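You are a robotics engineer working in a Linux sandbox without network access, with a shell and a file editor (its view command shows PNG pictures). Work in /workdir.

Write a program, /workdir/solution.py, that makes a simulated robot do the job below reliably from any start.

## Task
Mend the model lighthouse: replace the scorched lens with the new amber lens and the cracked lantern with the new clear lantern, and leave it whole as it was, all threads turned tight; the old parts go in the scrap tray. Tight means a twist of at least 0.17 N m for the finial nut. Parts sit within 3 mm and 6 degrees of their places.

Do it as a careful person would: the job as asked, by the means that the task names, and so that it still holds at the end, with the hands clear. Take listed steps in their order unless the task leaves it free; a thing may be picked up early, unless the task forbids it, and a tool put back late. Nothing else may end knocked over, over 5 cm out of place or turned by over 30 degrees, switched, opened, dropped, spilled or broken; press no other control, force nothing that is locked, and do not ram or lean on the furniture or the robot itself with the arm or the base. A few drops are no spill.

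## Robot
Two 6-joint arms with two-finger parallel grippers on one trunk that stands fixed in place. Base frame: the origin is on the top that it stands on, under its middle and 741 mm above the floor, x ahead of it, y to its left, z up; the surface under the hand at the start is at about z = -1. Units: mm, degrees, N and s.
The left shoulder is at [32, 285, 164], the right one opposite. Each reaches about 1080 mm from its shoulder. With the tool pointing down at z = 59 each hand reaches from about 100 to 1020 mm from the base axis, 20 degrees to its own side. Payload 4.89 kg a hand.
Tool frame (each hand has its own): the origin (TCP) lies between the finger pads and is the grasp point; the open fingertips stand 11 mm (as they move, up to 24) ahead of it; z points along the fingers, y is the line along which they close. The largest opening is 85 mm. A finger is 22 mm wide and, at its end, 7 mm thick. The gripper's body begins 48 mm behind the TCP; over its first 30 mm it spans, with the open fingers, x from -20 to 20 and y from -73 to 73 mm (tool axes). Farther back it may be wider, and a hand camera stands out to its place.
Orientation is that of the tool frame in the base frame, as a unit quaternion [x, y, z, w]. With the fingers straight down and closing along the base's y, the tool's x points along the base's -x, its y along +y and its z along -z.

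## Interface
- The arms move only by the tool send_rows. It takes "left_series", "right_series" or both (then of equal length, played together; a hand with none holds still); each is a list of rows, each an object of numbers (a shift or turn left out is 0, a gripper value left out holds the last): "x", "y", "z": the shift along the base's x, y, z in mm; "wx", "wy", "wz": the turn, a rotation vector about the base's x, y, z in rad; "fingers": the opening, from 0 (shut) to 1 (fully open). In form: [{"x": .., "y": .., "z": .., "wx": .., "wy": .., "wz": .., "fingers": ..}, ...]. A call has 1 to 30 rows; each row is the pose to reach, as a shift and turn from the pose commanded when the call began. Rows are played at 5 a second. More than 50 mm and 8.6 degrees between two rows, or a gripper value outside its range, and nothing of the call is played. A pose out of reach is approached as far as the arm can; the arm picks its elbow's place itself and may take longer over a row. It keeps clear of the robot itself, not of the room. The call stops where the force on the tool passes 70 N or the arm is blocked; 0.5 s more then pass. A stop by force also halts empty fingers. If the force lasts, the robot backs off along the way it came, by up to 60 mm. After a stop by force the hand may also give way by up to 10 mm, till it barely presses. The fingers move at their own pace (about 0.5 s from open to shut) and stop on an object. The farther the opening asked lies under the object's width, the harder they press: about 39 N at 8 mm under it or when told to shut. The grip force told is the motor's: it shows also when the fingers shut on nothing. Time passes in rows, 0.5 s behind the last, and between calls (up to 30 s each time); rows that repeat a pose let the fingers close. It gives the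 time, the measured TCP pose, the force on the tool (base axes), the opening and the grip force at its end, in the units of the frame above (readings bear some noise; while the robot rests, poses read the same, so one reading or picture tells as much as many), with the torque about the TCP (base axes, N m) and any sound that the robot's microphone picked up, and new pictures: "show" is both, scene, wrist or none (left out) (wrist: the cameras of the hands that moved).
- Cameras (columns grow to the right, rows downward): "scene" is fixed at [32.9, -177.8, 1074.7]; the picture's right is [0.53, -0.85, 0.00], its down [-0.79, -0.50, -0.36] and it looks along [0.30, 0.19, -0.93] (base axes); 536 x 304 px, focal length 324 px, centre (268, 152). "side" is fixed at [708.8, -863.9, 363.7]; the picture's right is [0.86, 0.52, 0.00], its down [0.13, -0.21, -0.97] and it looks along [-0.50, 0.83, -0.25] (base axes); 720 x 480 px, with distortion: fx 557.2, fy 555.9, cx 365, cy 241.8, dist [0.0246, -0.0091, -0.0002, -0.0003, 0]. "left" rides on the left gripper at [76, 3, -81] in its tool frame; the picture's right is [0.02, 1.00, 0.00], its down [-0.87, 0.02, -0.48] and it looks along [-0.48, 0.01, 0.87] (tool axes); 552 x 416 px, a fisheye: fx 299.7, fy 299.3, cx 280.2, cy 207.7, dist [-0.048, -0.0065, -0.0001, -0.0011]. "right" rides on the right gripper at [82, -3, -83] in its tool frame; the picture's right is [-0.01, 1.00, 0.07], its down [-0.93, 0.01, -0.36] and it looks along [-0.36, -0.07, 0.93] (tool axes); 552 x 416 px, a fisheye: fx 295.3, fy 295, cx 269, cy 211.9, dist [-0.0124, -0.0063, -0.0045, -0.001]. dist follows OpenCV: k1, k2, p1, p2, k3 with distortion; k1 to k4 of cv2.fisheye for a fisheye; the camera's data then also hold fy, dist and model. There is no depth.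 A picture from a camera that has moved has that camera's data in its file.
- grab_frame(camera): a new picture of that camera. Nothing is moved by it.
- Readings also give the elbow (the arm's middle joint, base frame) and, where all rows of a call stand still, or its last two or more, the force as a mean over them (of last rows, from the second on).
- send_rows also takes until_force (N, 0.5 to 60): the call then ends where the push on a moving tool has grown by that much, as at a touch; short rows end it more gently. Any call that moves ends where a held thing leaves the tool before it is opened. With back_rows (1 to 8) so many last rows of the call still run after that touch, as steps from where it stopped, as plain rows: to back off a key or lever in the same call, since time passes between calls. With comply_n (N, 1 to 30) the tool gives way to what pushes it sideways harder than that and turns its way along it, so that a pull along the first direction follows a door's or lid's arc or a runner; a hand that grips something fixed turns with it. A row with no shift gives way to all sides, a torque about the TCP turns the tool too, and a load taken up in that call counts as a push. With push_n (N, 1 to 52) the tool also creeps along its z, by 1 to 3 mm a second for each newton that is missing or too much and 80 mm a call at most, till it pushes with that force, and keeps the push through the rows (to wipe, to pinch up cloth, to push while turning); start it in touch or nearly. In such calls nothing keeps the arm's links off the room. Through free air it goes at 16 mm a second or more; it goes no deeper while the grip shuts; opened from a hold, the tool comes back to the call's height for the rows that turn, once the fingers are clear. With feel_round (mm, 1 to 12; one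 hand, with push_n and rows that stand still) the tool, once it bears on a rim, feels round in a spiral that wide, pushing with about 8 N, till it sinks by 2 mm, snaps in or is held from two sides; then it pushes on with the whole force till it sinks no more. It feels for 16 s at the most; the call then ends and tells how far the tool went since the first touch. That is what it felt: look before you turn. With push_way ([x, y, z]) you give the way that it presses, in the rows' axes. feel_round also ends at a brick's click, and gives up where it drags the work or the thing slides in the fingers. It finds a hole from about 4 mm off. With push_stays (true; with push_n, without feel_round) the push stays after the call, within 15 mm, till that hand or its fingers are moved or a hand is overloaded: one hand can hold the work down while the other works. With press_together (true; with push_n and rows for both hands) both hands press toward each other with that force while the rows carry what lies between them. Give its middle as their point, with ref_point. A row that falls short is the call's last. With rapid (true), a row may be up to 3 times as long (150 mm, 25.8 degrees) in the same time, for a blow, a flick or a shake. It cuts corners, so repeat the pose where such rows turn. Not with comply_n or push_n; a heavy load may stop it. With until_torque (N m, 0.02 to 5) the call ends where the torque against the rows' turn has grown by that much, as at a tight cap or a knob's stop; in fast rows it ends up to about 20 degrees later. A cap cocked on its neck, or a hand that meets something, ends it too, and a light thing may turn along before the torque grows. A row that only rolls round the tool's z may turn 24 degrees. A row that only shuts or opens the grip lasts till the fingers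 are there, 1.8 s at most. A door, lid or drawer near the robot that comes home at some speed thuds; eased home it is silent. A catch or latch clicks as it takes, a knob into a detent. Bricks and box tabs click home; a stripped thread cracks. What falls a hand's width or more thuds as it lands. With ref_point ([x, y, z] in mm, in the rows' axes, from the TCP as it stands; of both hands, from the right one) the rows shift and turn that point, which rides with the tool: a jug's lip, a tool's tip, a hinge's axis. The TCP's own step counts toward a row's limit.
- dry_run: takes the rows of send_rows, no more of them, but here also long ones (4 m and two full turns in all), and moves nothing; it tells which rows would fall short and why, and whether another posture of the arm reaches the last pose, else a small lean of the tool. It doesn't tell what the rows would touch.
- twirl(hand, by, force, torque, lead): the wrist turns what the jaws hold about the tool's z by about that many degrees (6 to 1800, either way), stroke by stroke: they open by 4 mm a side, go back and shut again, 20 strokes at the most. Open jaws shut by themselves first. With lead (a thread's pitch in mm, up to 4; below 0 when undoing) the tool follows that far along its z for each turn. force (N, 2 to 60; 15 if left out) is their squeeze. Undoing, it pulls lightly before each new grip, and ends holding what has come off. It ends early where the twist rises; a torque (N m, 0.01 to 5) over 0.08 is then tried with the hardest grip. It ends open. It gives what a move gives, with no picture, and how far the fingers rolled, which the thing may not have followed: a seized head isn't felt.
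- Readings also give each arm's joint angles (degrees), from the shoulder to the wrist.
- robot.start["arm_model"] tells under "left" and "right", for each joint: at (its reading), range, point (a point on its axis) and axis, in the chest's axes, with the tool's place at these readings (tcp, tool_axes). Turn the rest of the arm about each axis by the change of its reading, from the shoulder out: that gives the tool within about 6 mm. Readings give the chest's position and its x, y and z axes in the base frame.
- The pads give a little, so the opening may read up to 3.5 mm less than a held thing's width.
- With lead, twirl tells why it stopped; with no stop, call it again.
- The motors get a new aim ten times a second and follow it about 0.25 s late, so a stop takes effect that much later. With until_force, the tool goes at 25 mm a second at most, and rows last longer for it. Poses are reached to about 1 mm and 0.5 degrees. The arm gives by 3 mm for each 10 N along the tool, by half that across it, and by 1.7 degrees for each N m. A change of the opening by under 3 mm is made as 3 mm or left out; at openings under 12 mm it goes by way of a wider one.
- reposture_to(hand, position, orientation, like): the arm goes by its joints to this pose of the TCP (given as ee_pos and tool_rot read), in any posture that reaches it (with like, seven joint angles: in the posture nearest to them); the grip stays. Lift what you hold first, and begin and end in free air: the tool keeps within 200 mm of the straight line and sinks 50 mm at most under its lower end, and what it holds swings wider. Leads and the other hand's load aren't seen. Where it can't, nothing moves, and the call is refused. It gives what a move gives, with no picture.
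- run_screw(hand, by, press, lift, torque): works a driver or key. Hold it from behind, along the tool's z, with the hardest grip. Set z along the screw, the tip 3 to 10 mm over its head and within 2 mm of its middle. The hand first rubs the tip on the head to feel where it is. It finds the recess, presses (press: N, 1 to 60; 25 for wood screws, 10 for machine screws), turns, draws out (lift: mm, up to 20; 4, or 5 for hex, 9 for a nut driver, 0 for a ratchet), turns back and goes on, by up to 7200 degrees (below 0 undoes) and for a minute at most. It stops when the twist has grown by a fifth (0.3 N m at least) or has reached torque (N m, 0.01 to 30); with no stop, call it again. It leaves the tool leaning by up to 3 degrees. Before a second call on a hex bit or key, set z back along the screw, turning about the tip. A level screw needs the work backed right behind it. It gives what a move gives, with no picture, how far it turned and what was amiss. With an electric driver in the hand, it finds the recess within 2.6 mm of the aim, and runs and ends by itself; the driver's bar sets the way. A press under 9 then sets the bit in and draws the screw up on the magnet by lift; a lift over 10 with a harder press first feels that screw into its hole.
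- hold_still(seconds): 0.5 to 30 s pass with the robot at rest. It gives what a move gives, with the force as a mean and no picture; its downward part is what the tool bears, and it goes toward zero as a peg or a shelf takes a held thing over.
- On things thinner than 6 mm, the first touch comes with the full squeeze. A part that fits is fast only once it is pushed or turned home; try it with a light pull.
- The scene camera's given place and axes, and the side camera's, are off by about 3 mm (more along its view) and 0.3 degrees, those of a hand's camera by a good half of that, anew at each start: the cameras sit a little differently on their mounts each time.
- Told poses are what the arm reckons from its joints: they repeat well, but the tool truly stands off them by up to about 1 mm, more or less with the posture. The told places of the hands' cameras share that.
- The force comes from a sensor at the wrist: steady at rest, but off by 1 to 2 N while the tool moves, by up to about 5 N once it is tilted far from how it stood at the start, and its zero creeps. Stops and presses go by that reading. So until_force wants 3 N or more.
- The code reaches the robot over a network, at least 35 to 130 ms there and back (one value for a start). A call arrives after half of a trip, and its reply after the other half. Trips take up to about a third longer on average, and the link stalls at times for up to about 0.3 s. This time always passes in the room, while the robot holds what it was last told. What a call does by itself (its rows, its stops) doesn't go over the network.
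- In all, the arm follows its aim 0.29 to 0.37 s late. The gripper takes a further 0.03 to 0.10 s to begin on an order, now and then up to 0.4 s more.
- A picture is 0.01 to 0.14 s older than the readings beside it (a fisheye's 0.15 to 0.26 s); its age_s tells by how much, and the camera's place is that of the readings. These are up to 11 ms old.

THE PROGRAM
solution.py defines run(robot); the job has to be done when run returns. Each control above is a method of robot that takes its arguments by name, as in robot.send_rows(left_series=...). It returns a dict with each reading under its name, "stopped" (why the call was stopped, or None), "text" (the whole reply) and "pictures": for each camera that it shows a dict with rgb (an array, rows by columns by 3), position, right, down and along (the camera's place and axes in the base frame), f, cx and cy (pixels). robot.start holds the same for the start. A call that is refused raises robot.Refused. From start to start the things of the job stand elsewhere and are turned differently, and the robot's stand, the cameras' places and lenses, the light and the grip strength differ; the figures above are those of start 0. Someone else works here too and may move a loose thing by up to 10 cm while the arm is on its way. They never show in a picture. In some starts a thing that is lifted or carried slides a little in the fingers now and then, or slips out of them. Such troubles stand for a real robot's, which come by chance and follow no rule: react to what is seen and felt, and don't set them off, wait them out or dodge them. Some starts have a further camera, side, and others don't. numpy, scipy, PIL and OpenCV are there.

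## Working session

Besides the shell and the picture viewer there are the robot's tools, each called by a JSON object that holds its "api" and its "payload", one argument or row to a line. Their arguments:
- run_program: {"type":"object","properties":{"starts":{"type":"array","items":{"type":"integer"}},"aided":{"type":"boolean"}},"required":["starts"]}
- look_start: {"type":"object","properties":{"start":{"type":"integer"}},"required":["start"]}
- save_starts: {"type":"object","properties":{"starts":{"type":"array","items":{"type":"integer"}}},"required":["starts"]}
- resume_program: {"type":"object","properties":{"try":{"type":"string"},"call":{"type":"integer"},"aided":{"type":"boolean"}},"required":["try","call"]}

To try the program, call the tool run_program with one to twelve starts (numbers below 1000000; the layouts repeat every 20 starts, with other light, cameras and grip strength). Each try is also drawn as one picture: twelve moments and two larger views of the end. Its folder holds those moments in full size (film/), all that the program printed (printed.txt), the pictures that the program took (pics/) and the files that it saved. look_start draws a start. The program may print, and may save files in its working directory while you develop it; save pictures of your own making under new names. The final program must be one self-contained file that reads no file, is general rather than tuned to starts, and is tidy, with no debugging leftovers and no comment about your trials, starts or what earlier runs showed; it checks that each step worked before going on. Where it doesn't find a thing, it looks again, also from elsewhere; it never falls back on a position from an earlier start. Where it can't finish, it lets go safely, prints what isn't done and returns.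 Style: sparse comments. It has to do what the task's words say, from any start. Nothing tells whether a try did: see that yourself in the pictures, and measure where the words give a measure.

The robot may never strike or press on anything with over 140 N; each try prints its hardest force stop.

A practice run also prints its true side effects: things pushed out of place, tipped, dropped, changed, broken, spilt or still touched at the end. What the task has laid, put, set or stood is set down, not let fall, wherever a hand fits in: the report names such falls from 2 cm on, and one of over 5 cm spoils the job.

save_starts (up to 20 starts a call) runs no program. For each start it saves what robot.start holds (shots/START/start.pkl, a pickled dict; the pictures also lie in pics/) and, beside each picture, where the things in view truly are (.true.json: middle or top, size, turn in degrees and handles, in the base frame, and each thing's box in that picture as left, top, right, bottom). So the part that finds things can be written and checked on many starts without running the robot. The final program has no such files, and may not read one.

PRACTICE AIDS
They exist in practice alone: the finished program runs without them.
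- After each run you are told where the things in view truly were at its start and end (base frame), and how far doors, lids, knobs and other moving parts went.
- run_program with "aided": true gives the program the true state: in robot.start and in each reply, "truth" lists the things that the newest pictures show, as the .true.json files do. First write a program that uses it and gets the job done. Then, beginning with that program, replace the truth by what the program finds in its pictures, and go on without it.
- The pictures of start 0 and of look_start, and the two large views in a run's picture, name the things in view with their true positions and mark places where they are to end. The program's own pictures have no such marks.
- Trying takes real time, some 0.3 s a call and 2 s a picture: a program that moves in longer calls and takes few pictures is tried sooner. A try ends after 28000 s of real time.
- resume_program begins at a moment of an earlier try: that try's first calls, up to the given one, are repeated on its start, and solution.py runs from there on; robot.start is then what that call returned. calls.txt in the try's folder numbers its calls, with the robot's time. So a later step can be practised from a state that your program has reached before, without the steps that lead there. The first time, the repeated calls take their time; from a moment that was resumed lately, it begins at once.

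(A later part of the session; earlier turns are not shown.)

{"api": "run_program", "payload": {
  "starts": [25,26,27,28,29,30,31,32],
  "aided": true
}}

```text
start 25: the program ran to its end; ended at 493 s after 363 calls; force stops 0; side effects: none; picture: runs/026_start25/film.png
truly, at the start (base frame, mm): lighthouse tower middle [345.0, -16.0, 75.0], turned -93.0 degrees; amber lens middle [354.0, 281.0, 8.0], turned 106.0 degrees; clear lantern middle [382.0, 171.0, 14.0], turned -127.0 degrees; lantern roof middle [344.0, -16.0, 137.0], turned -93.0 degrees; finial nut middle [344.0, -16.0, 159.0], turned -93.0 degrees; cracked lantern middle [344.0, -16.0, 107.0], turned -93.0 degrees; scrap tray top [400.0, -222.0, -5.0], turned -96.0 degrees; small spray bottle middle [567.0, 278.0, 104.0], turned -21.0 degrees; spares tray middle [366.0, 229.0, -3.0], turned -91.0 degrees; red t-shirt middle [474.0, 482.0, 32.0], its own corners (two of the hem, then the upper outer ends) [[473.0, 556.0, -3.0], [491.0, 471.0, -3.0], [371.0, 464.0, -4.0], [555.0, 538.0, -4.0]], the middle of its top edge [404.0, 408.0, 0.0], 16% lying open; scrap tray middle [400.0, -222.0, 4.0], turned -96.0 degrees; shirt basket middle [465.0, 486.0, 20.0], turned -178.0 degrees
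truly, at the end (base frame, mm): lighthouse tower middle [345.0, -15.0, 75.0], turned -85.0 degrees; amber lens middle [345.0, -15.0, 108.0], turned 110.0 degrees; clear lantern middle [345.0, -15.0, 107.0], turned -123.0 degrees; lantern roof middle [345.0, -15.0, 136.0], turned -80.0 degrees; finial nut middle [345.0, -16.0, 159.0], turned 92.0 degrees; scorched lens middle [416.0, -269.0, 8.0], turned -179.0 degrees; cracked lantern middle [421.0, -189.0, 14.0], turned -109.0 degrees; scrap tray top [400.0, -222.0, -5.0], turned -96.0 degrees; scrap tray middle [400.0, -222.0, 4.0], turned -96.0 degrees; spares tray middle [366.0, 229.0, -3.0], turned -91.0 degrees; small spray bottle middle [567.0, 278.0, 104.0], turned -21.0 degrees
[64] loosen -0.14@16 -0.14@21 -0.10@21 -0.08@21 -0.06@24 -0.03@29
[160] slid cracked lantern [ 0.79 -0.36 -1.41] tilt 1.9 m0.55
[362] tighten 0.25@16 0.27@17 0.27@16 0.31@22
cpu 5

start 26: the program ran to its end; ended at 518 s after 379 calls; force stops 0; side effects: none; picture: runs/026_start26/film.png
truly, at the start (base frame, mm): lighthouse tower middle [237.0, 50.0, 73.0], turned -70.0 degrees; amber lens middle [225.0, 301.0, 8.0], turned -34.0 degrees; clear lantern middle [223.0, 220.0, 13.0], turned 148.0 degrees; lantern roof middle [237.0, 50.0, 134.0], turned -70.0 degrees; finial nut middle [237.0, 50.0, 156.0], turned -70.0 degrees; cracked lantern middle [237.0, 50.0, 105.0], turned -70.0 degrees; scrap tray top [219.0, -141.0, -5.0], turned -76.0 degrees; cleaner bottle middle [477.0, -159.0, 116.0], turned 57.0 degrees; small spray bottle middle [517.0, 161.0, 103.0], turned 85.0 degrees; red t-shirt middle [362.0, 488.0, 32.0], its own corners (two of the hem, then the upper outer ends) [[358.0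, 562.0, -4.0], [379.0, 478.0, -4.0], [260.0, 466.0, -4.0], [440.0, 548.0, -4.0]], the middle of its top edge [296.0, 411.0, -1.0], 16% lying open; shirt basket middle [353.0, 492.0, 21.0], turned -176.0 degrees
truly, at the end (base frame, mm): lighthouse tower middle [238.0, 51.0, 73.0], turned -64.0 degrees; amber lens middle [238.0, 51.0, 106.0], turned -33.0 degrees; clear lantern middle [238.0, 50.0, 105.0], turned 152.0 degrees; lantern roof middle [238.0, 50.0, 134.0], turned -67.0 degrees; finial nut middle [238.0, 50.0, 156.0], turned 73.0 degrees; scorched lens middle [234.0, -88.0, 7.0], turned -154.0 degrees; cracked lantern middle [244.0, -168.0, 13.0], turned -70.0 degrees; scrap tray top [219.0, -141.0, -5.0], turned -76.0 degrees; scrap tray middle [219.0, -141.0, 3.0], turned -76.0 degrees; spares tray middle [224.0, 264.0, -4.0], turned -88.0 degrees; small spray bottle middle [517.0, 161.0, 103.0], turned 85.0 degrees; cleaner bottle middle [477.0, -159.0, 116.0], turned 57.0 degrees
[64] loosen -0.16@20 -0.14@20 -0.10@22 -0.09@22 -0.05@25
[224] slid amber lens [ 0.25 -0.02 11.44] tilt 0.3 m0.98
[293] pecks roof 2
[320] slid finial nut [-0.16  0.4   1.68] tilt 0.4 m0.93
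[327] pecks finial nut 2
[378] tighten 0.28@20
cpu 5

start 27: the program ran to its end; ended at 553 s after 385 calls; force stops 0; side effects: none; picture: runs/026_start27/film.png
truly, at the start (base frame, mm): lighthouse tower middle [307.0, 53.0, 79.0], turned -133.0 degrees; amber lens middle [280.0, 329.0, 14.0], turned -142.0 degrees; clear lantern middle [295.0, 271.0, 20.0], turned -136.0 degrees; lantern roof middle [306.0, 53.0, 139.0], turned -133.0 degrees; finial nut middle [306.0, 53.0, 161.0], turned -133.0 degrees; cracked lantern middle [306.0, 53.0, 111.0], turned -133.0 degrees; scrap tray top [360.0, -200.0, 1.0], turned -79.0 degrees; book middle [593.0, 126.0, 97.0], turned -166.0 degrees; red t-shirt middle [408.0, 517.0, 39.0], its own corners (two of the hem, then the upper outer ends) [[402.0, 591.0, 3.0], [426.0, 507.0, 3.0], [306.0, 492.0, 2.0], [484.0, 579.0, 2.0]], the middle of its top edge [344.0, 438.0, 6.0], 16% lying open; scrap tray middle [360.0, -200.0, 10.0], turned -79.0 degrees; shirt basket middle [399.0, 520.0, 26.0], turned -174.0 degrees; spares tray middle [300.0, 287.0, 3.0], turned -86.0 degrees
truly, at the end (base frame, mm): lighthouse tower middle [307.0, 54.0, 79.0], turned -133.0 degrees; amber lens middle [307.0, 54.0, 111.0], turned -142.0 degrees; clear lantern middle [306.0, 54.0, 110.0], turned -140.0 degrees; lantern roof middle [306.0, 54.0, 139.0], turned -137.0 degrees; finial nut middle [307.0, 54.0, 161.0], turned 20.0 degrees; scorched lens middle [371.0, -149.0, 14.0], turned 170.0 degrees; cracked lantern middle [386.0, -228.0, 20.0], turned -169.0 degrees; scrap tray top [360.0, -200.0, 1.0], turned -79.0 degrees; book middle [593.0, 126.0, 97.0], turned -166.0 degrees; spares tray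 middle [300.0, 287.0, 3.0], turned -86.0 degrees; scrap tray middle [360.0, -200.0, 10.0], turned -79.0 degrees
[64] loosen -0.16@19 -0.14@18 -0.11@19 -0.06@19 -0.04@24 -0.01@28
[384] tighten 0.14@18 0.17@18 0.22@18 0.24@19 0.29@21
cpu 5

start 28: the program ran to its end; ended at 557 s after 387 calls; force stops 0; side effects: none; picture: runs/026_start28/film.png
truly, at the start (base frame, mm): lighthouse tower middle [396.0, -151.0, 79.0], turned -107.0 degrees; amber lens middle [334.0, 157.0, 14.0], turned -75.0 degrees; clear lantern middle [324.0, 65.0, 20.0], turned -139.0 degrees; lantern roof middle [395.0, -151.0, 138.0], turned -107.0 degrees; finial nut middle [395.0, -151.0, 161.0], turned -107.0 degrees; cracked lantern middle [395.0, -151.0, 110.0], turned -107.0 degrees; scrap tray top [342.0, -363.0, 2.0], turned -117.0 degrees; book middle [575.0, 85.0, 97.0], turned 67.0 degrees; spares tray middle [333.0, 127.0, 3.0], turned -93.0 degrees; washing-up liquid middle [619.0, -156.0, 110.0], turned -65.0 degrees; red t-shirt middle [465.0, 349.0, 39.0], its own corners (two of the hem, then the upper outer ends) [[467.0, 423.0, 3.0], [481.0, 337.0, 3.0], [361.0, 335.0, 2.0], [547.0, 402.0, 2.0]], the middle of its top edge [392.0, 277.0, 6.0], 16% lying open; polishing cloth middle [418.0, -572.0, 15.0], its own corners [[496.0, -592.0, -2.0], [514.0, -519.0, 10.0], [309.0, -569.0, -2.0], [389.0, -686.0, -2.0]], 29% lying open; shirt basket middle [456.0, 353.0, 26.0], turned 180.0 degrees
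truly, at the end (base frame, mm): lighthouse tower middle [396.0, -151.0, 79.0], turned -107.0 degrees; amber lens middle [395.0, -151.0, 111.0], turned -76.0 degrees; clear lantern middle [395.0, -151.0, 110.0], turned -139.0 degrees; lantern roof middle [395.0, -151.0, 138.0], turned -143.0 degrees; finial nut middle [395.0, -151.0, 160.0], turned -156.0 degrees; scorched lens middle [343.0, -410.0, 14.0], turned -121.0 degrees; cracked lantern middle [373.0, -348.0, 20.0], turned -77.0 degrees; scrap tray top [342.0, -363.0, 2.0], turned -117.0 degrees; washing-up liquid middle [619.0, -156.0, 110.0], turned -65.0 degrees; scrap tray middle [342.0, -363.0, 10.0], turned -117.0 degrees; book middle [575.0, 85.0, 97.0], turned 67.0 degrees; spares tray middle [333.0, 127.0, 3.0], turned -93.0 degrees
[67] loosen -0.12@18 -0.15@21 -0.15@20 -0.06@19 -0.07@23 0.01@28
[386] tighten 0.19@18 0.25@18
cpu 5

start 29: the program ran to its end; ended at 500 s after 374 calls; force stops 0; side effects: none; picture: runs/026_start29/film.png
truly, at the start (base frame, mm): lighthouse tower middle [274.0, -37.0, 75.0], turned -79.0 degrees; amber lens middle [206.0, 320.0, 8.0], turned -134.0 degrees; clear lantern middle [188.0, 242.0, 14.0], turned -74.0 degrees; lantern roof middle [273.0, -38.0, 137.0], turned -79.0 degrees; finial nut middle [273.0, -38.0, 159.0], turned -79.0 degrees; cracked lantern middle [273.0, -38.0, 107.0], turned -79.0 degrees; scrap tray top [269.0, -220.0, -5.0], turned -82.0 degrees; small spray bottle middle [461.0, 212.0, 104.0], turned -4.0 degrees
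truly, at the end (base frame, mm): lighthouse tower middle [274.0, -37.0, 75.0], turned -76.0 degrees; amber lens middle [274.0, -38.0, 108.0], turned -132.0 degrees; clear lantern middle [274.0, -38.0, 107.0], turned -64.0 degrees; lantern roof middle [274.0, -38.0, 136.0], turned -69.0 degrees; finial nut middle [274.0, -38.0, 159.0], turned 61.0 degrees; scorched lens middle [288.0, -170.0, 8.0], turned -132.0 degrees; cracked lantern middle [294.0, -245.0, 14.0], turned -125.0 degrees; scrap tray top [270.0, -220.0, -5.0], turned -82.0 degrees; scrap tray middle [270.0, -220.0, 4.0], turned -82.0 degrees; small spray bottle middle [461.0, 212.0, 104.0], turned -4.0 degrees; spares tray middle [218.0, 272.0, -4.0], turned -105.0 degrees
[62] loosen -0.17@21 -0.14@21 -0.10@21 -0.08@21 -0.05@24
[107] slid finial nut [-1.94  0.24 -2.6 ] tilt 0.6 m0.84
[232] TROUBLE in pick_up : the clear lantern has moved
[373] tighten 0.24@19 0.25@18 0.30@18
cpu 6

start 30: the program ran to its end; ended at 586 s after 405 calls; force stops 0; side effects: none; picture: runs/026_start30/film.png
truly, at the start (base frame, mm): lighthouse tower middle [156.0, -49.0, 73.0], turned -65.0 degrees; amber lens middle [325.0, 257.0, 8.0], turned -58.0 degrees; clear lantern middle [334.0, 196.0, 14.0], turned 165.0 degrees; lantern roof middle [156.0, -49.0, 133.0], turned -65.0 degrees; finial nut middle [156.0, -49.0, 155.0], turned -65.0 degrees; cracked lantern middle [156.0, -49.0, 104.0], turned -65.0 degrees; scrap tray top [307.0, -243.0, -5.0], turned -81.0 degrees; pen pot middle [387.0, -13.0, 40.0], turned -96.0 degrees; spares tray middle [345.0, 225.0, -3.0], turned -91.0 degrees; polishing cloth middle [402.0, -453.0, 9.0], its own corners [[480.0, -477.0, -8.0], [500.0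, -404.0, 4.0], [293.0, -446.0, -8.0], [368.0, -567.0, -8.0]], 29% lying open; red t-shirt middle [485.0, 465.0, 32.0], its own corners (two of the hem, then the upper outer ends) [[489.0, 539.0, -3.0], [500.0, 453.0, -3.0], [380.0, 455.0, -4.0], [569.0, 515.0, -4.0]], the middle of its top edge [409.0, 396.0, 0.0], 16% lying open; shirt basket middle [476.0, 469.0, 20.0], turned 177.0 degrees
truly, at the end (base frame, mm): lighthouse tower middle [157.0, -48.0, 73.0], turned -66.0 degrees; amber lens middle [157.0, -50.0, 105.0], turned -59.0 degrees; clear lantern middle [157.0, -50.0, 104.0], turned 160.0 degrees; lantern roof middle [157.0, -50.0, 133.0], turned -61.0 degrees; finial nut middle [157.0, -49.0, 155.0], turned 82.0 degrees; scorched lens middle [328.0, -194.0, 7.0], turned -119.0 degrees; cracked lantern middle [329.0, -270.0, 13.0], turned -120.0 degrees; scrap tray top [307.0, -243.0, -5.0], turned -81.0 degrees; pen pot middle [387.0, -13.0, 40.0], turned -96.0 degrees; scrap tray middle [307.0, -243.0, 3.0], turned -81.0 degrees; spares tray middle [345.0, 225.0, -3.0], turned -91.0 degrees
[60] loosen -0.14@22 -0.11@22 -0.07@22 -0.04@22
[404] tighten 0.15@20 0.16@20 0.19@19 0.24@21 0.25@22 0.26@24
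cpu 6

start 31: the program ran to its end; ended at 542 s after 389 calls; force stops 0; side effects: none; picture: runs/026_start31/film.png
truly, at the start (base frame, mm): lighthouse tower middle [301.0, 1.0, 79.0], turned -74.0 degrees; amber lens middle [269.0, 210.0, 15.0], turned 151.0 degrees; clear lantern middle [276.0, 160.0, 21.0], turned 31.0 degrees; lantern roof middle [300.0, 1.0, 139.0], turned -74.0 degrees; finial nut middle [300.0, 1.0, 160.0], turned -74.0 degrees; cracked lantern middle [300.0, 1.0, 110.0], turned -74.0 degrees; scrap tray top [276.0, -234.0, 3.0], turned -120.0 degrees; water jug middle [533.0, 132.0, 104.0], turned -117.0 degrees; book middle [581.0, -317.0, 98.0], turned 87.0 degrees; red t-shirt middle [370.0, 421.0, 40.0], its own corners (two of the hem, then the upper outer ends) [[365.0, 495.0, 4.0], [387.0, 411.0, 4.0], [268.0, 398.0, 4.0], [447.0, 482.0, 4.0]], the middle of its top edge [305.0, 343.0, 7.0], 16% lying open; shirt basket middle [361.0, 424.0, 29.0], turned -175.0 degrees; spares tray middle [266.0, 183.0, 4.0], turned -75.0 degrees; scrap tray middle [276.0, -234.0, 12.0], turned -120.0 degrees; polishing cloth middle [411.0, -500.0, 16.0], its own corners [[491.0, -513.0, -1.0], [502.0, -438.0, 11.0], [303.0, -508.0, -1.0], [393.0, -617.0, 0.0]], 29% lying open
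truly, at the end (base frame, mm): lighthouse tower middle [302.0, 3.0, 79.0], turned -74.0 degrees; amber lens middle [302.0, 3.0, 111.0], turned 151.0 degrees; clear lantern middle [301.0, 3.0, 110.0], turned 31.0 degrees; lantern roof middle [301.0, 3.0, 138.0], turned -87.0 degrees; finial nut middle [301.0, 2.0, 160.0], turned 109.0 degrees; scorched lens middle [287.0, -263.0, 15.0], turned -134.0 degrees; cracked lantern middle [310.0, -208.0, 21.0], turned -96.0 degrees; scrap tray top [276.0, -234.0, 3.0], turned -120.0 degrees; spares tray middle [266.0, 183.0, 4.0], turned -75.0 degrees; water jug middle [533.0, 132.0, 104.0], turned -117.0 degrees; scrap tray middle [276.0, -234.0, 12.0], turned -120.0 degrees
[62] loosen -0.18@20 -0.15@19 -0.12@19 -0.10@20 -0.05@22
[233] pecks amber lens 2
[388] tighten 0.19@16 0.18@16 0.21@16 0.24@20 0.24@18 0.17@23 0.14@26 0.14@28
cpu 5

start 32: the program ran to its end; ended at 519 s after 385 calls; force stops 0; side effects: none; picture: runs/026_start32/film.png
truly, at the start (base frame, mm): lighthouse tower middle [215.0, 10.0, 79.0], turned -97.0 degrees; amber lens middle [291.0, 262.0, 15.0], turned 9.0 degrees; clear lantern middle [253.0, 175.0, 20.0], turned -160.0 degrees; lantern roof middle [214.0, 10.0, 138.0], turned -97.0 degrees; finial nut middle [214.0, 10.0, 160.0], turned -97.0 degrees; cracked lantern middle [214.0, 10.0, 110.0], turned -97.0 degrees; scrap tray top [334.0, -259.0, 2.0], turned -74.0 degrees; small spray bottle middle [538.0, 202.0, 110.0], turned 21.0 degrees; red t-shirt middle [408.0, 444.0, 39.0], its own corners (two of the hem, then the upper outer ends) [[400.0, 518.0, 3.0], [425.0, 434.0, 3.0], [306.0, 418.0, 3.0], [483.0, 506.0, 3.0]], the middle of its top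 edge [344.0, 364.0, 6.0], 16% lying open; shirt basket middle [398.0, 447.0, 27.0], turned -174.0 degrees; scrap tray middle [334.0, -259.0, 10.0], turned -74.0 degrees
truly, at the end (base frame, mm): lighthouse tower middle [215.0, 11.0, 79.0], turned -98.0 degrees; amber lens middle [214.0, 11.0, 111.0], turned 8.0 degrees; clear lantern middle [214.0, 11.0, 110.0], turned -161.0 degrees; lantern roof middle [214.0, 10.0, 138.0], turned -105.0 degrees; finial nut middle [214.0, 11.0, 160.0], turned 80.0 degrees; scorched lens middle [341.0, -207.0, 14.0], turned -140.0 degrees; cracked lantern middle [360.0, -285.0, 20.0], turned -132.0 degrees; scrap tray top [334.0, -259.0, 2.0], turned -74.0 degrees; spares tray middle [276.0, 207.0, 4.0], turned -98.0 degrees; scrap tray middle [334.0, -259.0, 10.0], turned -74.0 degrees; small spray bottle middle [538.0, 202.0, 110.0], turned 21.0 degrees
[64] loosen -0.20@21 -0.16@21 -0.11@21 -0.09@20 -0.06@26 -0.02@28
[225] slid amber lens [-1.1   0.1   2.09] tilt 0.8 m0.92
[298] pecks roof 3
[384] tighten 0.17@18 0.20@18 0.23@18 0.25@21 0.30@21
cpu 5
```

```bash
cd /workdir && wc src/* && cat mk.sh harness.py ed.py
```

```text
   46   167  1254 src/a_head.py
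  258  1601 13071 src/b_vision.py
   15   108   805 src/c_shapes.py
   86   403  3222 src/d_cues.py
  151   686  6346 src/e_arm.py
  121   722  5867 src/f_bench.py
  475  2153 20951 src/g_job.py
 1152  5840 51516 total
#!/bin/bash
# mk.sh dev|final
cd /workdir; if [ "$1" = final ]; then cat src/*.py > solution.py; else cat src/*.py harness.py $2 > solution.py; fi; python3 -c "import solution"


# ---- development harness ----
import pickle, time, traceback, functools, inspect
np.set_printoptions(precision=2, suppress=True, linewidth=200)
NAMES={'finial nut':'finial nut','roof':'lantern roof','cracked lantern':'cracked lantern','scorched lens':'scorched lens','clear lantern':'clear lantern','amber lens':'amber lens'}
class H: log=[]; depth=0; n=0; clock=0; T={}; job=None; views=[]; notes=[]; states=[]
def say(*a): H.log.append(f'{H.n:4d} {H.clock:6.1f} '+'  '*H.depth+' '.join(str(x) for x in a))
def note(*a): say('!!',*a); H.notes.append(f'[{H.n}] '+' '.join(str(x) for x in a))
def short(x):
    if isinstance(x,Body): return f'B({x.foot} s{x.scale:.3f} t{x.tilt:.1f} m{x.match:.2f})'
    if isinstance(x,Part): return x.name
    if isinstance(x,View): return f'V{x.id}'
    if isinstance(x,Tray): return f'Tray({x.centre[:2]},{x.heading})'
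    if isinstance(x,(list,tuple)): return '['+','.join(short(y) for y in x[:12])+']'
    if isinstance(x,float): return f'{x:.2f}'
    if isinstance(x,np.ndarray): return str(x) if x.size<8 else f'arr{x.shape}'
    if callable(x) or inspect.isgenerator(x) or isinstance(x,Rotation): return '.'
    return str(x)
class Spy:
    def __init__(s,r): s.r=r; s.start=r.start; s.Refused=r.Refused
    def __getattr__(s,k):
        def call(**kw):
            r=getattr(s.r,k)(**kw); H.n+=1; H.clock=r.get('clock',H.clock)
            for t in r.get('truth') or []:
                if isinstance(t,dict) and 'centre' in t: H.T[t['name']]=dict(t,n=H.n)
            if k=='send_rows':
                h='left' if 'left_series' in kw else 'right'
                extra={q:v for q,v in r.items() if not q.startswith(('left_','right_','chest','stopped')) and 'joints allow' not in q and q not in('text','clock','pictures','truth','arm_model')}
                say('>',h[0],len(kw[h+'_series']),{q:v for q,v in kw.items() if 'series' not in q} or '',r[h+'_ee_pos'],'j7',r[h+'_joint angles'][6],'F',r[h+'_ft_force'],'Tz',r[h+'_torque'][2],'w',r[h+'_width'],'g',r[h+'_grip_force'],str(r['stopped'] or '')[:70],str(extra or '')[:150])
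                if extra and any('sound' in q or 'hear' in q for q in extra): note(str(extra)[:100])
            if k=='dry_run' and 'would fall short' in r['text']: say('dry',r['text'][:130].replace('\n',' '))
            return r
        return call
def tru(name):
    t=H.T.get(name); return f"{name}@{t['n']} {t['centre']} z{t['foot_top_z']} yaw{t['yaw']} tilt{t['tilt']}" if t else ''
def trace(owner,name,quiet=False):
    f=owner[name] if isinstance(owner,dict) else getattr(owner,name)
    @functools.wraps(f)
    def g(*a,**k):
        args=a if isinstance(owner,dict) else a[1:]
        if not quiet: say(name,*[short(x) for x in args],k or '')
        H.depth+=1
        try: r=f(*a,**k)
        except Trouble as e:
            if not getattr(e,'told',0): e.told=1; note('TROUBLE in',name,':',e)
            raise
        finally: H.depth-=1
        if quiet: say(name,short(args[1]) if len(args)>1 else '','->',short(r))
        elif r is not None: say('<-',name,short(r))
        j=H.job
        if name in('note_load','check_load') and j.held:
            say('   load',short(j.load),'mid',j.load.middle,'in hand',j.in_hand.foot,tru(NAMES[j.held.name]))
            if name=='check_load' and (np.linalg.norm(j.in_hand.foot-H.ref.foot)>0.7): note('slid',j.held.name,j.in_hand.foot-H.ref.foot,'tilt %.1f m%.2f'%(180-j.in_hand.tilt,j.in_hand.match))
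            H.ref=j.in_hand
        if name in('calibrate','find_tower','screw_on','unscrew'): say('   tower',short(j.bench.gallery),'table %.1f'%j.bench.table,'mount',j.arm.mount,tru('lighthouse tower'),tru('finial nut'))
        if name=='touch_down' and j.held: say('   foot over gallery %.2f over table %.2f'%((j.load.foot[2]-j.bench.gallery.foot[2])/j.bench.gallery.scale,j.load.foot[2]-j.bench.table)); H.touch=getattr(H,'touch',0)+1
        return r
    if isinstance(owner,dict): owner[name]=g
    else: setattr(owner,name,g)
for cls in Job.__mro__[:-1]:
  for n,f in list(vars(cls).items()):
    if inspect.isfunction(f) and not n.startswith('_') and not inspect.isgeneratorfunction(f) and n not in('look','width','grip_point','holding','pose_for','stroke_left','reaches_scrap','steps'): trace(cls,n)
for n in('fit','slide','find_tray','coloured'): trace(globals(),n,True)
trace(Arm,'touch_down')
_look=Arm.look
def look(s,*a,**k):
    v=_look(s,*a,**k); v.id=H.n; H.views.append((H.n,s.name,(v.hand[0],v.hand[1].as_quat(),*v.hand[2:]),v.mount,v.ground,{k:t for k,t in H.T.items() if t['n']==H.n})); return v
Arm.look=look
_rod=Job.put_on_rod
def rod(s,*a):
    H.touch=0; n=s.held.name
    try: return _rod(s,*a)
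    finally:
        if H.touch!=1: note('pecks',n,H.touch)
Job.put_on_rod=rod
_roll=Arm.roll
def roll(s,d,*a,**k):
    r=_roll(s,d,*a,**k)
    if abs(d)<=5 and not k: H.tw.append('%.2f@%.0f'%(s.twist,s.push))
    return r
Arm.roll=roll; H.tw=[]
def twl(n):
    f=getattr(Job,n)
    def g(s,*a):
        H.tw=[]
        try: return f(s,*a)
        finally: note(n,*H.tw)
    setattr(Job,n,g)
twl('loosen'); twl('tighten')
_init=Job.__init__
def init(s,r): H.job=s; _init(s,r)
Job.__init__=init
_run=run
def run(robot):
    t0=time.process_time()
    try: _run(Spy(robot))
    except Exception: note(traceback.format_exc()[-500:])
    finally:
        open('log.txt','w').write('\n'.join(H.log)+'\n'); pickle.dump(H.views,open('views.pkl','wb'))
        print('\n'.join(H.notes[:25])); print('cpu %.0f'%(time.process_time()-t0))
def sub(f,*pairs):
    f='/workdir/'+(f if f=='harness.py' else 'src/'+f); s=open(f).read()
    for a,b in pairs:
        assert s.count(a)==1,(f,a,s.count(a))
        s=s.replace(a,b)
    open(f,'w').write(s)
```

```bash
cd /workdir && cat src/a_head.py src/b_vision.py src/c_shapes.py
```

```text
"""Mends the model lighthouse: swaps its lens and lantern and tightens the finial nut."""
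from dataclasses import dataclass, replace
from functools import cached_property

import cv2
import numpy as np
from scipy import ndimage
from scipy.spatial.transform import Rotation

UP = np.array([0.0, 0.0, 1.0])
LEVEL = Rotation.identity()
TOOL_DOWN = Rotation.from_quat([0, 1, 0, 0])
CELL = 4.0
CELLS = np.mgrid[40:720:CELL, -640:640:CELL, 0:1].transpose(1, 2, 3, 0)[:, :, 0]


def unit(v):
    return v / (np.linalg.norm(v, axis=-1, keepdims=True) + 1e-9)


def turn(axis, degrees):
    return Rotation.from_rotvec(np.radians(degrees) * np.asarray(axis, float))


def pointing(yaw, pitch=0.0):
    """The tool pointing down, turned by yaw and leaned by pitch about its closing line."""
    return turn(UP, yaw) * turn([0, 1, 0], -pitch) * TOOL_DOWN


def at_height(point, z):
    return np.array([point[0], point[1], z], float)


def apart(a, b):
    return np.linalg.norm(np.asarray(a)[..., :2] - np.asarray(b)[..., :2], axis=-1)


def ramp(x, low, high):
    return np.clip((x - low) / (high - low), 0, 1)


def tip_reach(opening):
    """How far the fingertips stand ahead of the TCP."""
    return np.sqrt(57.15 ** 2 - (opening / 2 - 5.5) ** 2) - 32.65


class View:
    """A hand camera's picture, with the hand as it stood and the error of the camera's mount."""

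    def __init__(self, picture, hand, mount, ground=None):
        self.rgb = np.ascontiguousarray(picture["rgb"], np.uint8)
        u, _, vt = np.linalg.svd(np.array([picture[k] for k in ("right", "down", "along")], float))
        self.told_axes = u @ vt
        self.told_position = np.array(picture["position"], float)
        self.focal = np.array([picture["f"], picture.get("fy", picture["f"])], float)
        self.centre = np.array([picture["cx"], picture["cy"]], float) - 0.5
        self.fisheye = picture.get("model") == "fisheye"
        dist = list(picture.get("dist", [0, 0]))
        self.dist = np.array([1] + (dist if self.fisheye else dist[:2]), float)[::-1]
        self.hand, self.mount = hand, mount
        self.size = np.array(self.rgb.shape[1::-1])
        r, g, b = cv2.split(cv2.GaussianBlur(self.rgb.astype(np.float32), (0, 0), 0.7))
        self.tones = cv2.merge([(r + g + b) / 3, 0.7 * (r - g), 0.5 * ((r + g) / 2 - b)])
        tint = cv2.merge([np.log((r + 12) / (g + 12)), np.log((b + 12) / (g + 12))])
        if ground is None:
            colours, seen = self.from_above(tint, 0)
            ground = np.median(colours[seen & (apart(CELLS, [330, 0]) < 280)], axis=0)
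        self.ground = ground
        self.redder, self.bluer = cv2.split(tint - ground)

    @cached_property
    def grain(self):
        """Each pixel's edge direction as a doubled angle, up to 1 long where the edge is clear."""
        x, y = (cv2.Sobel(self.tones, -1, *way, scale=0.25) for way in ((1, 0), (0, 1)))
        xx, yy, xy = ((a * b).sum(-1) for a, b in ((x, x), (y, y), (x, y)))
        strength = np.sqrt(xx + yy) + 1e-3
        return cv2.merge([xx - yy, 2 * xy]) / (strength * (strength + 12))[..., None]

    def pixel_size(self, point):
        return np.linalg.norm(self.told_position - point) / self.focal[0]

    def camera(self, change=0.0):
        mount = self.mount + change
        axes = Rotation.from_rotvec(mount[3:], degrees=True).as_matrix() @ self.told_axes
        return self.told_position + mount[:3] @ self.told_axes, axes

    def project(self, points, change=0.0):
        position, axes = self.camera(change)
        q = (points - position) @ axes.T
        radius = np.hypot(q[..., 0], q[..., 1]) + 1e-9
        angle = np.arctan2(radius, q[..., 2])
        angle = np.minimum(angle, 1.4) if self.fisheye else np.tan(np.minimum(angle, 1.0))
        spread = angle * np.polyval(self.dist, angle ** 2) / radius
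        return q[..., :2] * spread[..., None] * self.focal + self.centre

    def on_plane(self, pixel, z):
        position, axes = self.camera()
        offset = (np.asarray(pixel, float) - self.centre) / self.focal
        angle = seen = np.linalg.norm(offset)
        for _ in range(8):
            angle = min(seen / np.polyval(self.dist, angle ** 2), 1.4)
        angle = angle if self.fisheye else np.arctan(angle)
        ray = np.append(unit(offset) * np.sin(angle), np.cos(angle)) @ axes
        return position + ray * (z - position[2]) / min(ray[2], -0.01)

    def shows(self, pixels, margin=3):
        inside = ((pixels > margin) & (pixels < self.size - 1 - margin)).all(-1)
        if self.fisheye:
            inside &= np.linalg.norm((pixels - self.centre) / self.focal, axis=-1) < 0.98
        return inside

    def sample(self, image, pixels):
        flat = np.asarray(pixels, np.float32).reshape(-1, pixels.shape[-2], 2)
        values = [cv2.remap(image, block, None, cv2.INTER_LINEAR, borderMode=cv2.BORDER_REPLICATE)
                  for block in np.array_split(flat, len(flat) // 30000 + 1)]
        return np.vstack(values).reshape(pixels.shape[:-1] + image.shape[2:])

    def from_above(self, image, z):
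        """The image laid onto the cells of the table at a height, and which of them are in sight."""
        points = CELLS + z * UP
        pixels = self.project(points)
        return self.sample(image, pixels), self.shows(pixels) & ~self.behind_hand(points)

    def behind_hand(self, points):
        hidden = np.zeros(points.shape[:-1], bool)
        tcp, rotation, opening, held = self.hand
        eye = (self.camera()[0] - tcp) @ rotation.as_matrix()
        rays = (points - tcp) @ rotation.as_matrix() - eye + 1e-9
        half, tip = opening / 2 - 0.7, tip_reach(opening)
        pad = np.array([[-12, half, -60], [12, half + 15, tip + 1]])
        linkage = np.array([[-20, half + 3, -90], [20, max(half + 35, 66), tip - 30]])
        load = [np.array([[-held, -held, -2], [held, held, tip + 12]])] if held else []
        for box in [pad, linkage, pad * [1, -1, 1], linkage * [1, -1, 1]] + load:
            a, b = (box[0] - eye) / rays, (box[1] - eye) / rays
            hidden |= np.minimum(a, b).max(-1).clip(0) < np.maximum(a, b).min(-1).clip(None, 1)
        return hidden


class Shape:
    """Round bodies about one axis, each given by its (radius, height) section."""

    GRID = 4

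    def __init__(self, sections, rings=(), smooth=()):
        self.sections = [np.array(s, float) for s in sections]
        self.rims = np.array([c for s in sections for c in s if c[0] and c not in smooth] + list(rings), float)
        self.radius, self.height = np.vstack(self.sections).max(0)
        solid = np.zeros((int(self.height + 3) * self.GRID, int(self.radius + 3) * self.GRID), np.uint8)
        for section in self.sections:
            cv2.fillPoly(solid, [np.round((section + [0, 1]) * self.GRID).astype(np.int32)], 1)
        self.solid = cv2.erode(solid, np.ones((3, 3), np.uint8)) > 0

    def carrying(self, other, z):
        both = Shape([s.tolist() for s in self.sections] + [(s + [0, z]).tolist() for s in other.sections])
        both.rims = np.vstack([self.rims, other.rims + [0, z]])
        return both

    def hides(self, points, eye, length=70):
        steps = np.arange(0.8, length, 1.2)[:, None]
        path = points[:, None] + unit(eye - points)[:, None] * steps
        column = np.round(np.hypot(path[..., 0], path[..., 1]) * self.GRID).astype(int)
        row = np.round((path[..., 2] + 1) * self.GRID).astype(int)
        rows, columns = self.solid.shape
        return self.solid[row.clip(0, rows - 1), column.clip(0, columns - 1)].any(1)

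    def edges(self, eye, spacing):
        """Points and directions of the rims and outlines that are seen from eye."""
        points, ways = [], []
        for r, z in self.rims:
            a = np.linspace(0, 2 * np.pi, 2 * int(np.pi * r / spacing) + 4, endpoint=False)
            points.append(np.c_[r * np.cos(a), r * np.sin(a), z + 0 * a])
            ways.append(np.c_[-np.sin(a), np.cos(a), 0 * a])
        bearing, distance = np.arctan2(eye[1], eye[0]), np.hypot(eye[0], eye[1]) + 1e-6
        for section in self.sections:
            for (r0, z0), (r1, z1) in zip(section, section[1:]):
                if z1 - z0 < 1:
                    continue
                grazing = (r0 + (r1 - r0) / (z1 - z0) * (eye[2] - z0)) / distance
                if abs(grazing) >= 1:
                    continue
                count = int(np.hypot(r1 - r0, z1 - z0) / spacing) + 1
                for a in bearing + np.arccos(grazing) * np.array([-1, 1]):
                    low, high = (np.array([r * np.cos(a), r * np.sin(a), z]) for r, z in ((r0, z0), (r1, z1)))
                    points.append(low + np.outer((np.arange(count) + 0.5) / count, high - low))
                    ways.append(np.tile(unit(high - low), (count, 1)))
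        points, ways = np.vstack(points), np.vstack(ways)
        seen = ~self.hides(points, eye)
        return points[seen], ways[seen]


@dataclass(frozen=True, eq=False)
class Body:
    """A shape in the room; match is the share of its edges that the pictures showed."""

    shape: Shape
    foot: np.ndarray
    scale: float
    rotation: Rotation = LEVEL
    match: float = 0.0

    @property
    def axis(self):
        return self.rotation.apply(UP)

    @property
    def tilt(self):
        return np.degrees(np.arccos(np.clip(self.axis[2], -1, 1)))

    @property
    def middle(self):
        return self.point(self.shape.height / 2)

    def point(self, z):
        return self.foot + self.axis * z * self.scale

    def to_room(self, points):
        return self.foot + self.scale * points @ self.rotation.as_matrix().T

    def to_own(self, points):
        return (points - self.foot) @ self.rotation.as_matrix() / self.scale

    def changed(self, change):
        """Shifted (3 values), leaned about its middle (2, degrees) and scaled (1, percent)."""
        rotation = self.rotation * Rotation.from_rotvec([change[3], change[4], 0], degrees=True)
        scale = self.scale * (1 + change[5] / 100)
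        foot = self.middle + change[:3] - rotation.apply(UP) * scale * self.shape.height / 2
        return replace(self, foot=foot, scale=scale, rotation=rotation)

    def outline(self, view, spacing=3.0):
        """Its edges in the view: own points, their pixels, their normals, and the share in sight."""
        eye = view.camera()[0]
        points, ways = self.shape.edges(self.to_own(eye), spacing * view.pixel_size(self.middle))
        pixels = view.project(self.to_room(points))
        along = unit(view.project(self.to_room(points + 0.1 * ways)) - pixels)
        seen = view.shows(pixels) & ~view.behind_hand(self.to_room(points))
        return points[seen], pixels[seen], along[seen, ::-1] * [1, -1], seen.mean()


def nearest_edges(view, pixels, normals, reach):
    """Offset and strength of the likeliest edge along each normal."""
    steps = np.arange(-reach - 1, reach + 1.01, 0.5)
    tones = view.sample(view.tones, pixels[:, None] + normals[:, None] * steps[:, None])
    slope = np.linalg.norm(tones[:, 2:] - tones[:, :-2], axis=-1)
    before, here, after = slope[:, :-2], slope[:, 1:-1], slope[:, 2:]
    steps = steps[2:-2]
    merit = (here >= before) * (here > after) * np.sqrt(here) * np.exp(-(steps / reach) ** 2)
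    best = np.arange(len(pixels)), merit.argmax(1)
    bend = np.minimum(before[best] - 2 * here[best] + after[best], -1e-3)
    offset = steps[best[1]] + np.clip(0.25 * (before[best] - after[best]) / bend, -0.5, 0.5)
    return offset, here[best] * (merit[best] > 0)


def fit(body, views, freedom, mount_freedom=(0,) * 6, reaches=(4, 3, 2, 1.5, 1.5)):
    """Draws a body onto its edges in the views; each freedom is the spread allowed to one value.

    Gives the body and the change of the camera's mount that goes with it."""
    spread = np.r_[freedom, mount_freedom].astype(float)
    free = np.flatnonzero(spread)
    change, match = np.zeros(12), 0.0
    for reach in reaches:
        slopes, misses, strengths = [], [], []
        nudged = [change + 0.01 * np.eye(12)[k] for k in free]
        current, others = body.changed(change), [body.changed(c) for c in nudged]
        for view in views:
            points, _, normals, _ = current.outline(view)
            if len(points) < 8:
                continue
            pixels = view.project(current.to_room(points), change[6:])
            offset, strength = nearest_edges(view, pixels, normals, reach)
            moved = np.array([view.project(b.to_room(points), c[6:]) for b, c in zip(others, nudged)])
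            slopes.append(((moved - pixels) * normals).sum(-1).T / 0.01)
            misses.append(offset)
            strengths.append(strength)
        if not slopes:
            return replace(body, match=0.0), np.zeros(6)
        slope, miss = np.vstack(slopes), np.concatenate(misses)
        trust = np.clip((np.concatenate(strengths) - 2) / 5, 0, 1)
        prior, step = np.diag(spread[free] ** -2.0), np.zeros(len(free))
        for _ in range(4):
            weight = 0.5 * trust / (1 + ((miss - slope @ step) / (0.35 * reach)) ** 2) ** 2
            step = np.linalg.solve(slope.T * weight @ slope + prior, slope.T * weight @ miss - prior @ change[free])
        change[free] += step
        match = float(np.mean(trust * (np.abs(miss - slope @ step) < 0.8)))
    return replace(body.changed(change), match=match), change[6:]


def slide(body, views, reach):
    """Shifts a body over the level, by up to reach, to where its edges agree best with the views."""
    outlines = [(view, *body.outline(view, 3.5)) for view in views]
    outlines = [o for o in outlines if len(o[1]) >= 8 and o[4] > 0.3]
    if not outlines:
        return replace(body, match=0.0)
    step = 1.5 * min(view.pixel_size(body.middle) for view, *_ in outlines)
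    shifts = np.mgrid[-reach:reach:step, -reach:reach:step, 0:1].reshape(3, -1).T
    shifts = shifts[apart(shifts, [0, 0]) <= reach]
    merit = 0
    for view, points, _, normals, _ in outlines:
        few = slice(None, None, len(points) // 150 + 1)
        grain = view.sample(view.grain, view.project(body.to_room(points[few]) + shifts[:, None]))
        x, y = normals[few].T
        merit += (grain * np.c_[x * x - y * y, 2 * x * y]).sum(-1).mean(1) / len(outlines)
    return replace(body, foot=body.foot + shifts[merit.argmax()], match=float(merit.max()))


def tube(inner, outer, low, high):
    return [(inner, low), (outer, low), (outer, high), (inner, high)]


ROOF = Shape([[(3.1, 0), (27.4, 0), (27.4, 8.4), (7.0, 20.5), (3.1, 20.5)]], smooth=[(7.0, 20.5)])
NUT = Shape([[(0, 0), (6.5, 0), (6.5, 5.8), (12.55, 5.8), (12.55, 15.4), (5, 20), (1.95, 24.5), (0, 24.5)]],
            smooth=[(5, 20)])
LENS = Shape([[(3.05, 0), (10.9, 0), (12.3, 9), (12.3, 16.6), (10.9, 25.6), (3.05, 25.6)]],
             smooth=[(12.3, 9), (12.3, 16.6)])
OLD_LANTERN = Shape([tube(20.4, 23.55, 0, 37)])
LANTERN = Shape([tube(20.4, 23.55, 0, 2.8), tube(20.4, 23.55, 34.2, 37)])
GALLERY = Shape([[(0, 0), (35.6, 0), (35.6, 3), (19.7, 3), (19.7, 8.5), (18.8, 10.3), (2.7, 10.3), (2.7, 72),
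                  (1.95, 73.3), (0, 73.3)]], rings=[(34.1, 13.1)], smooth=[(2.7, 72)])
```

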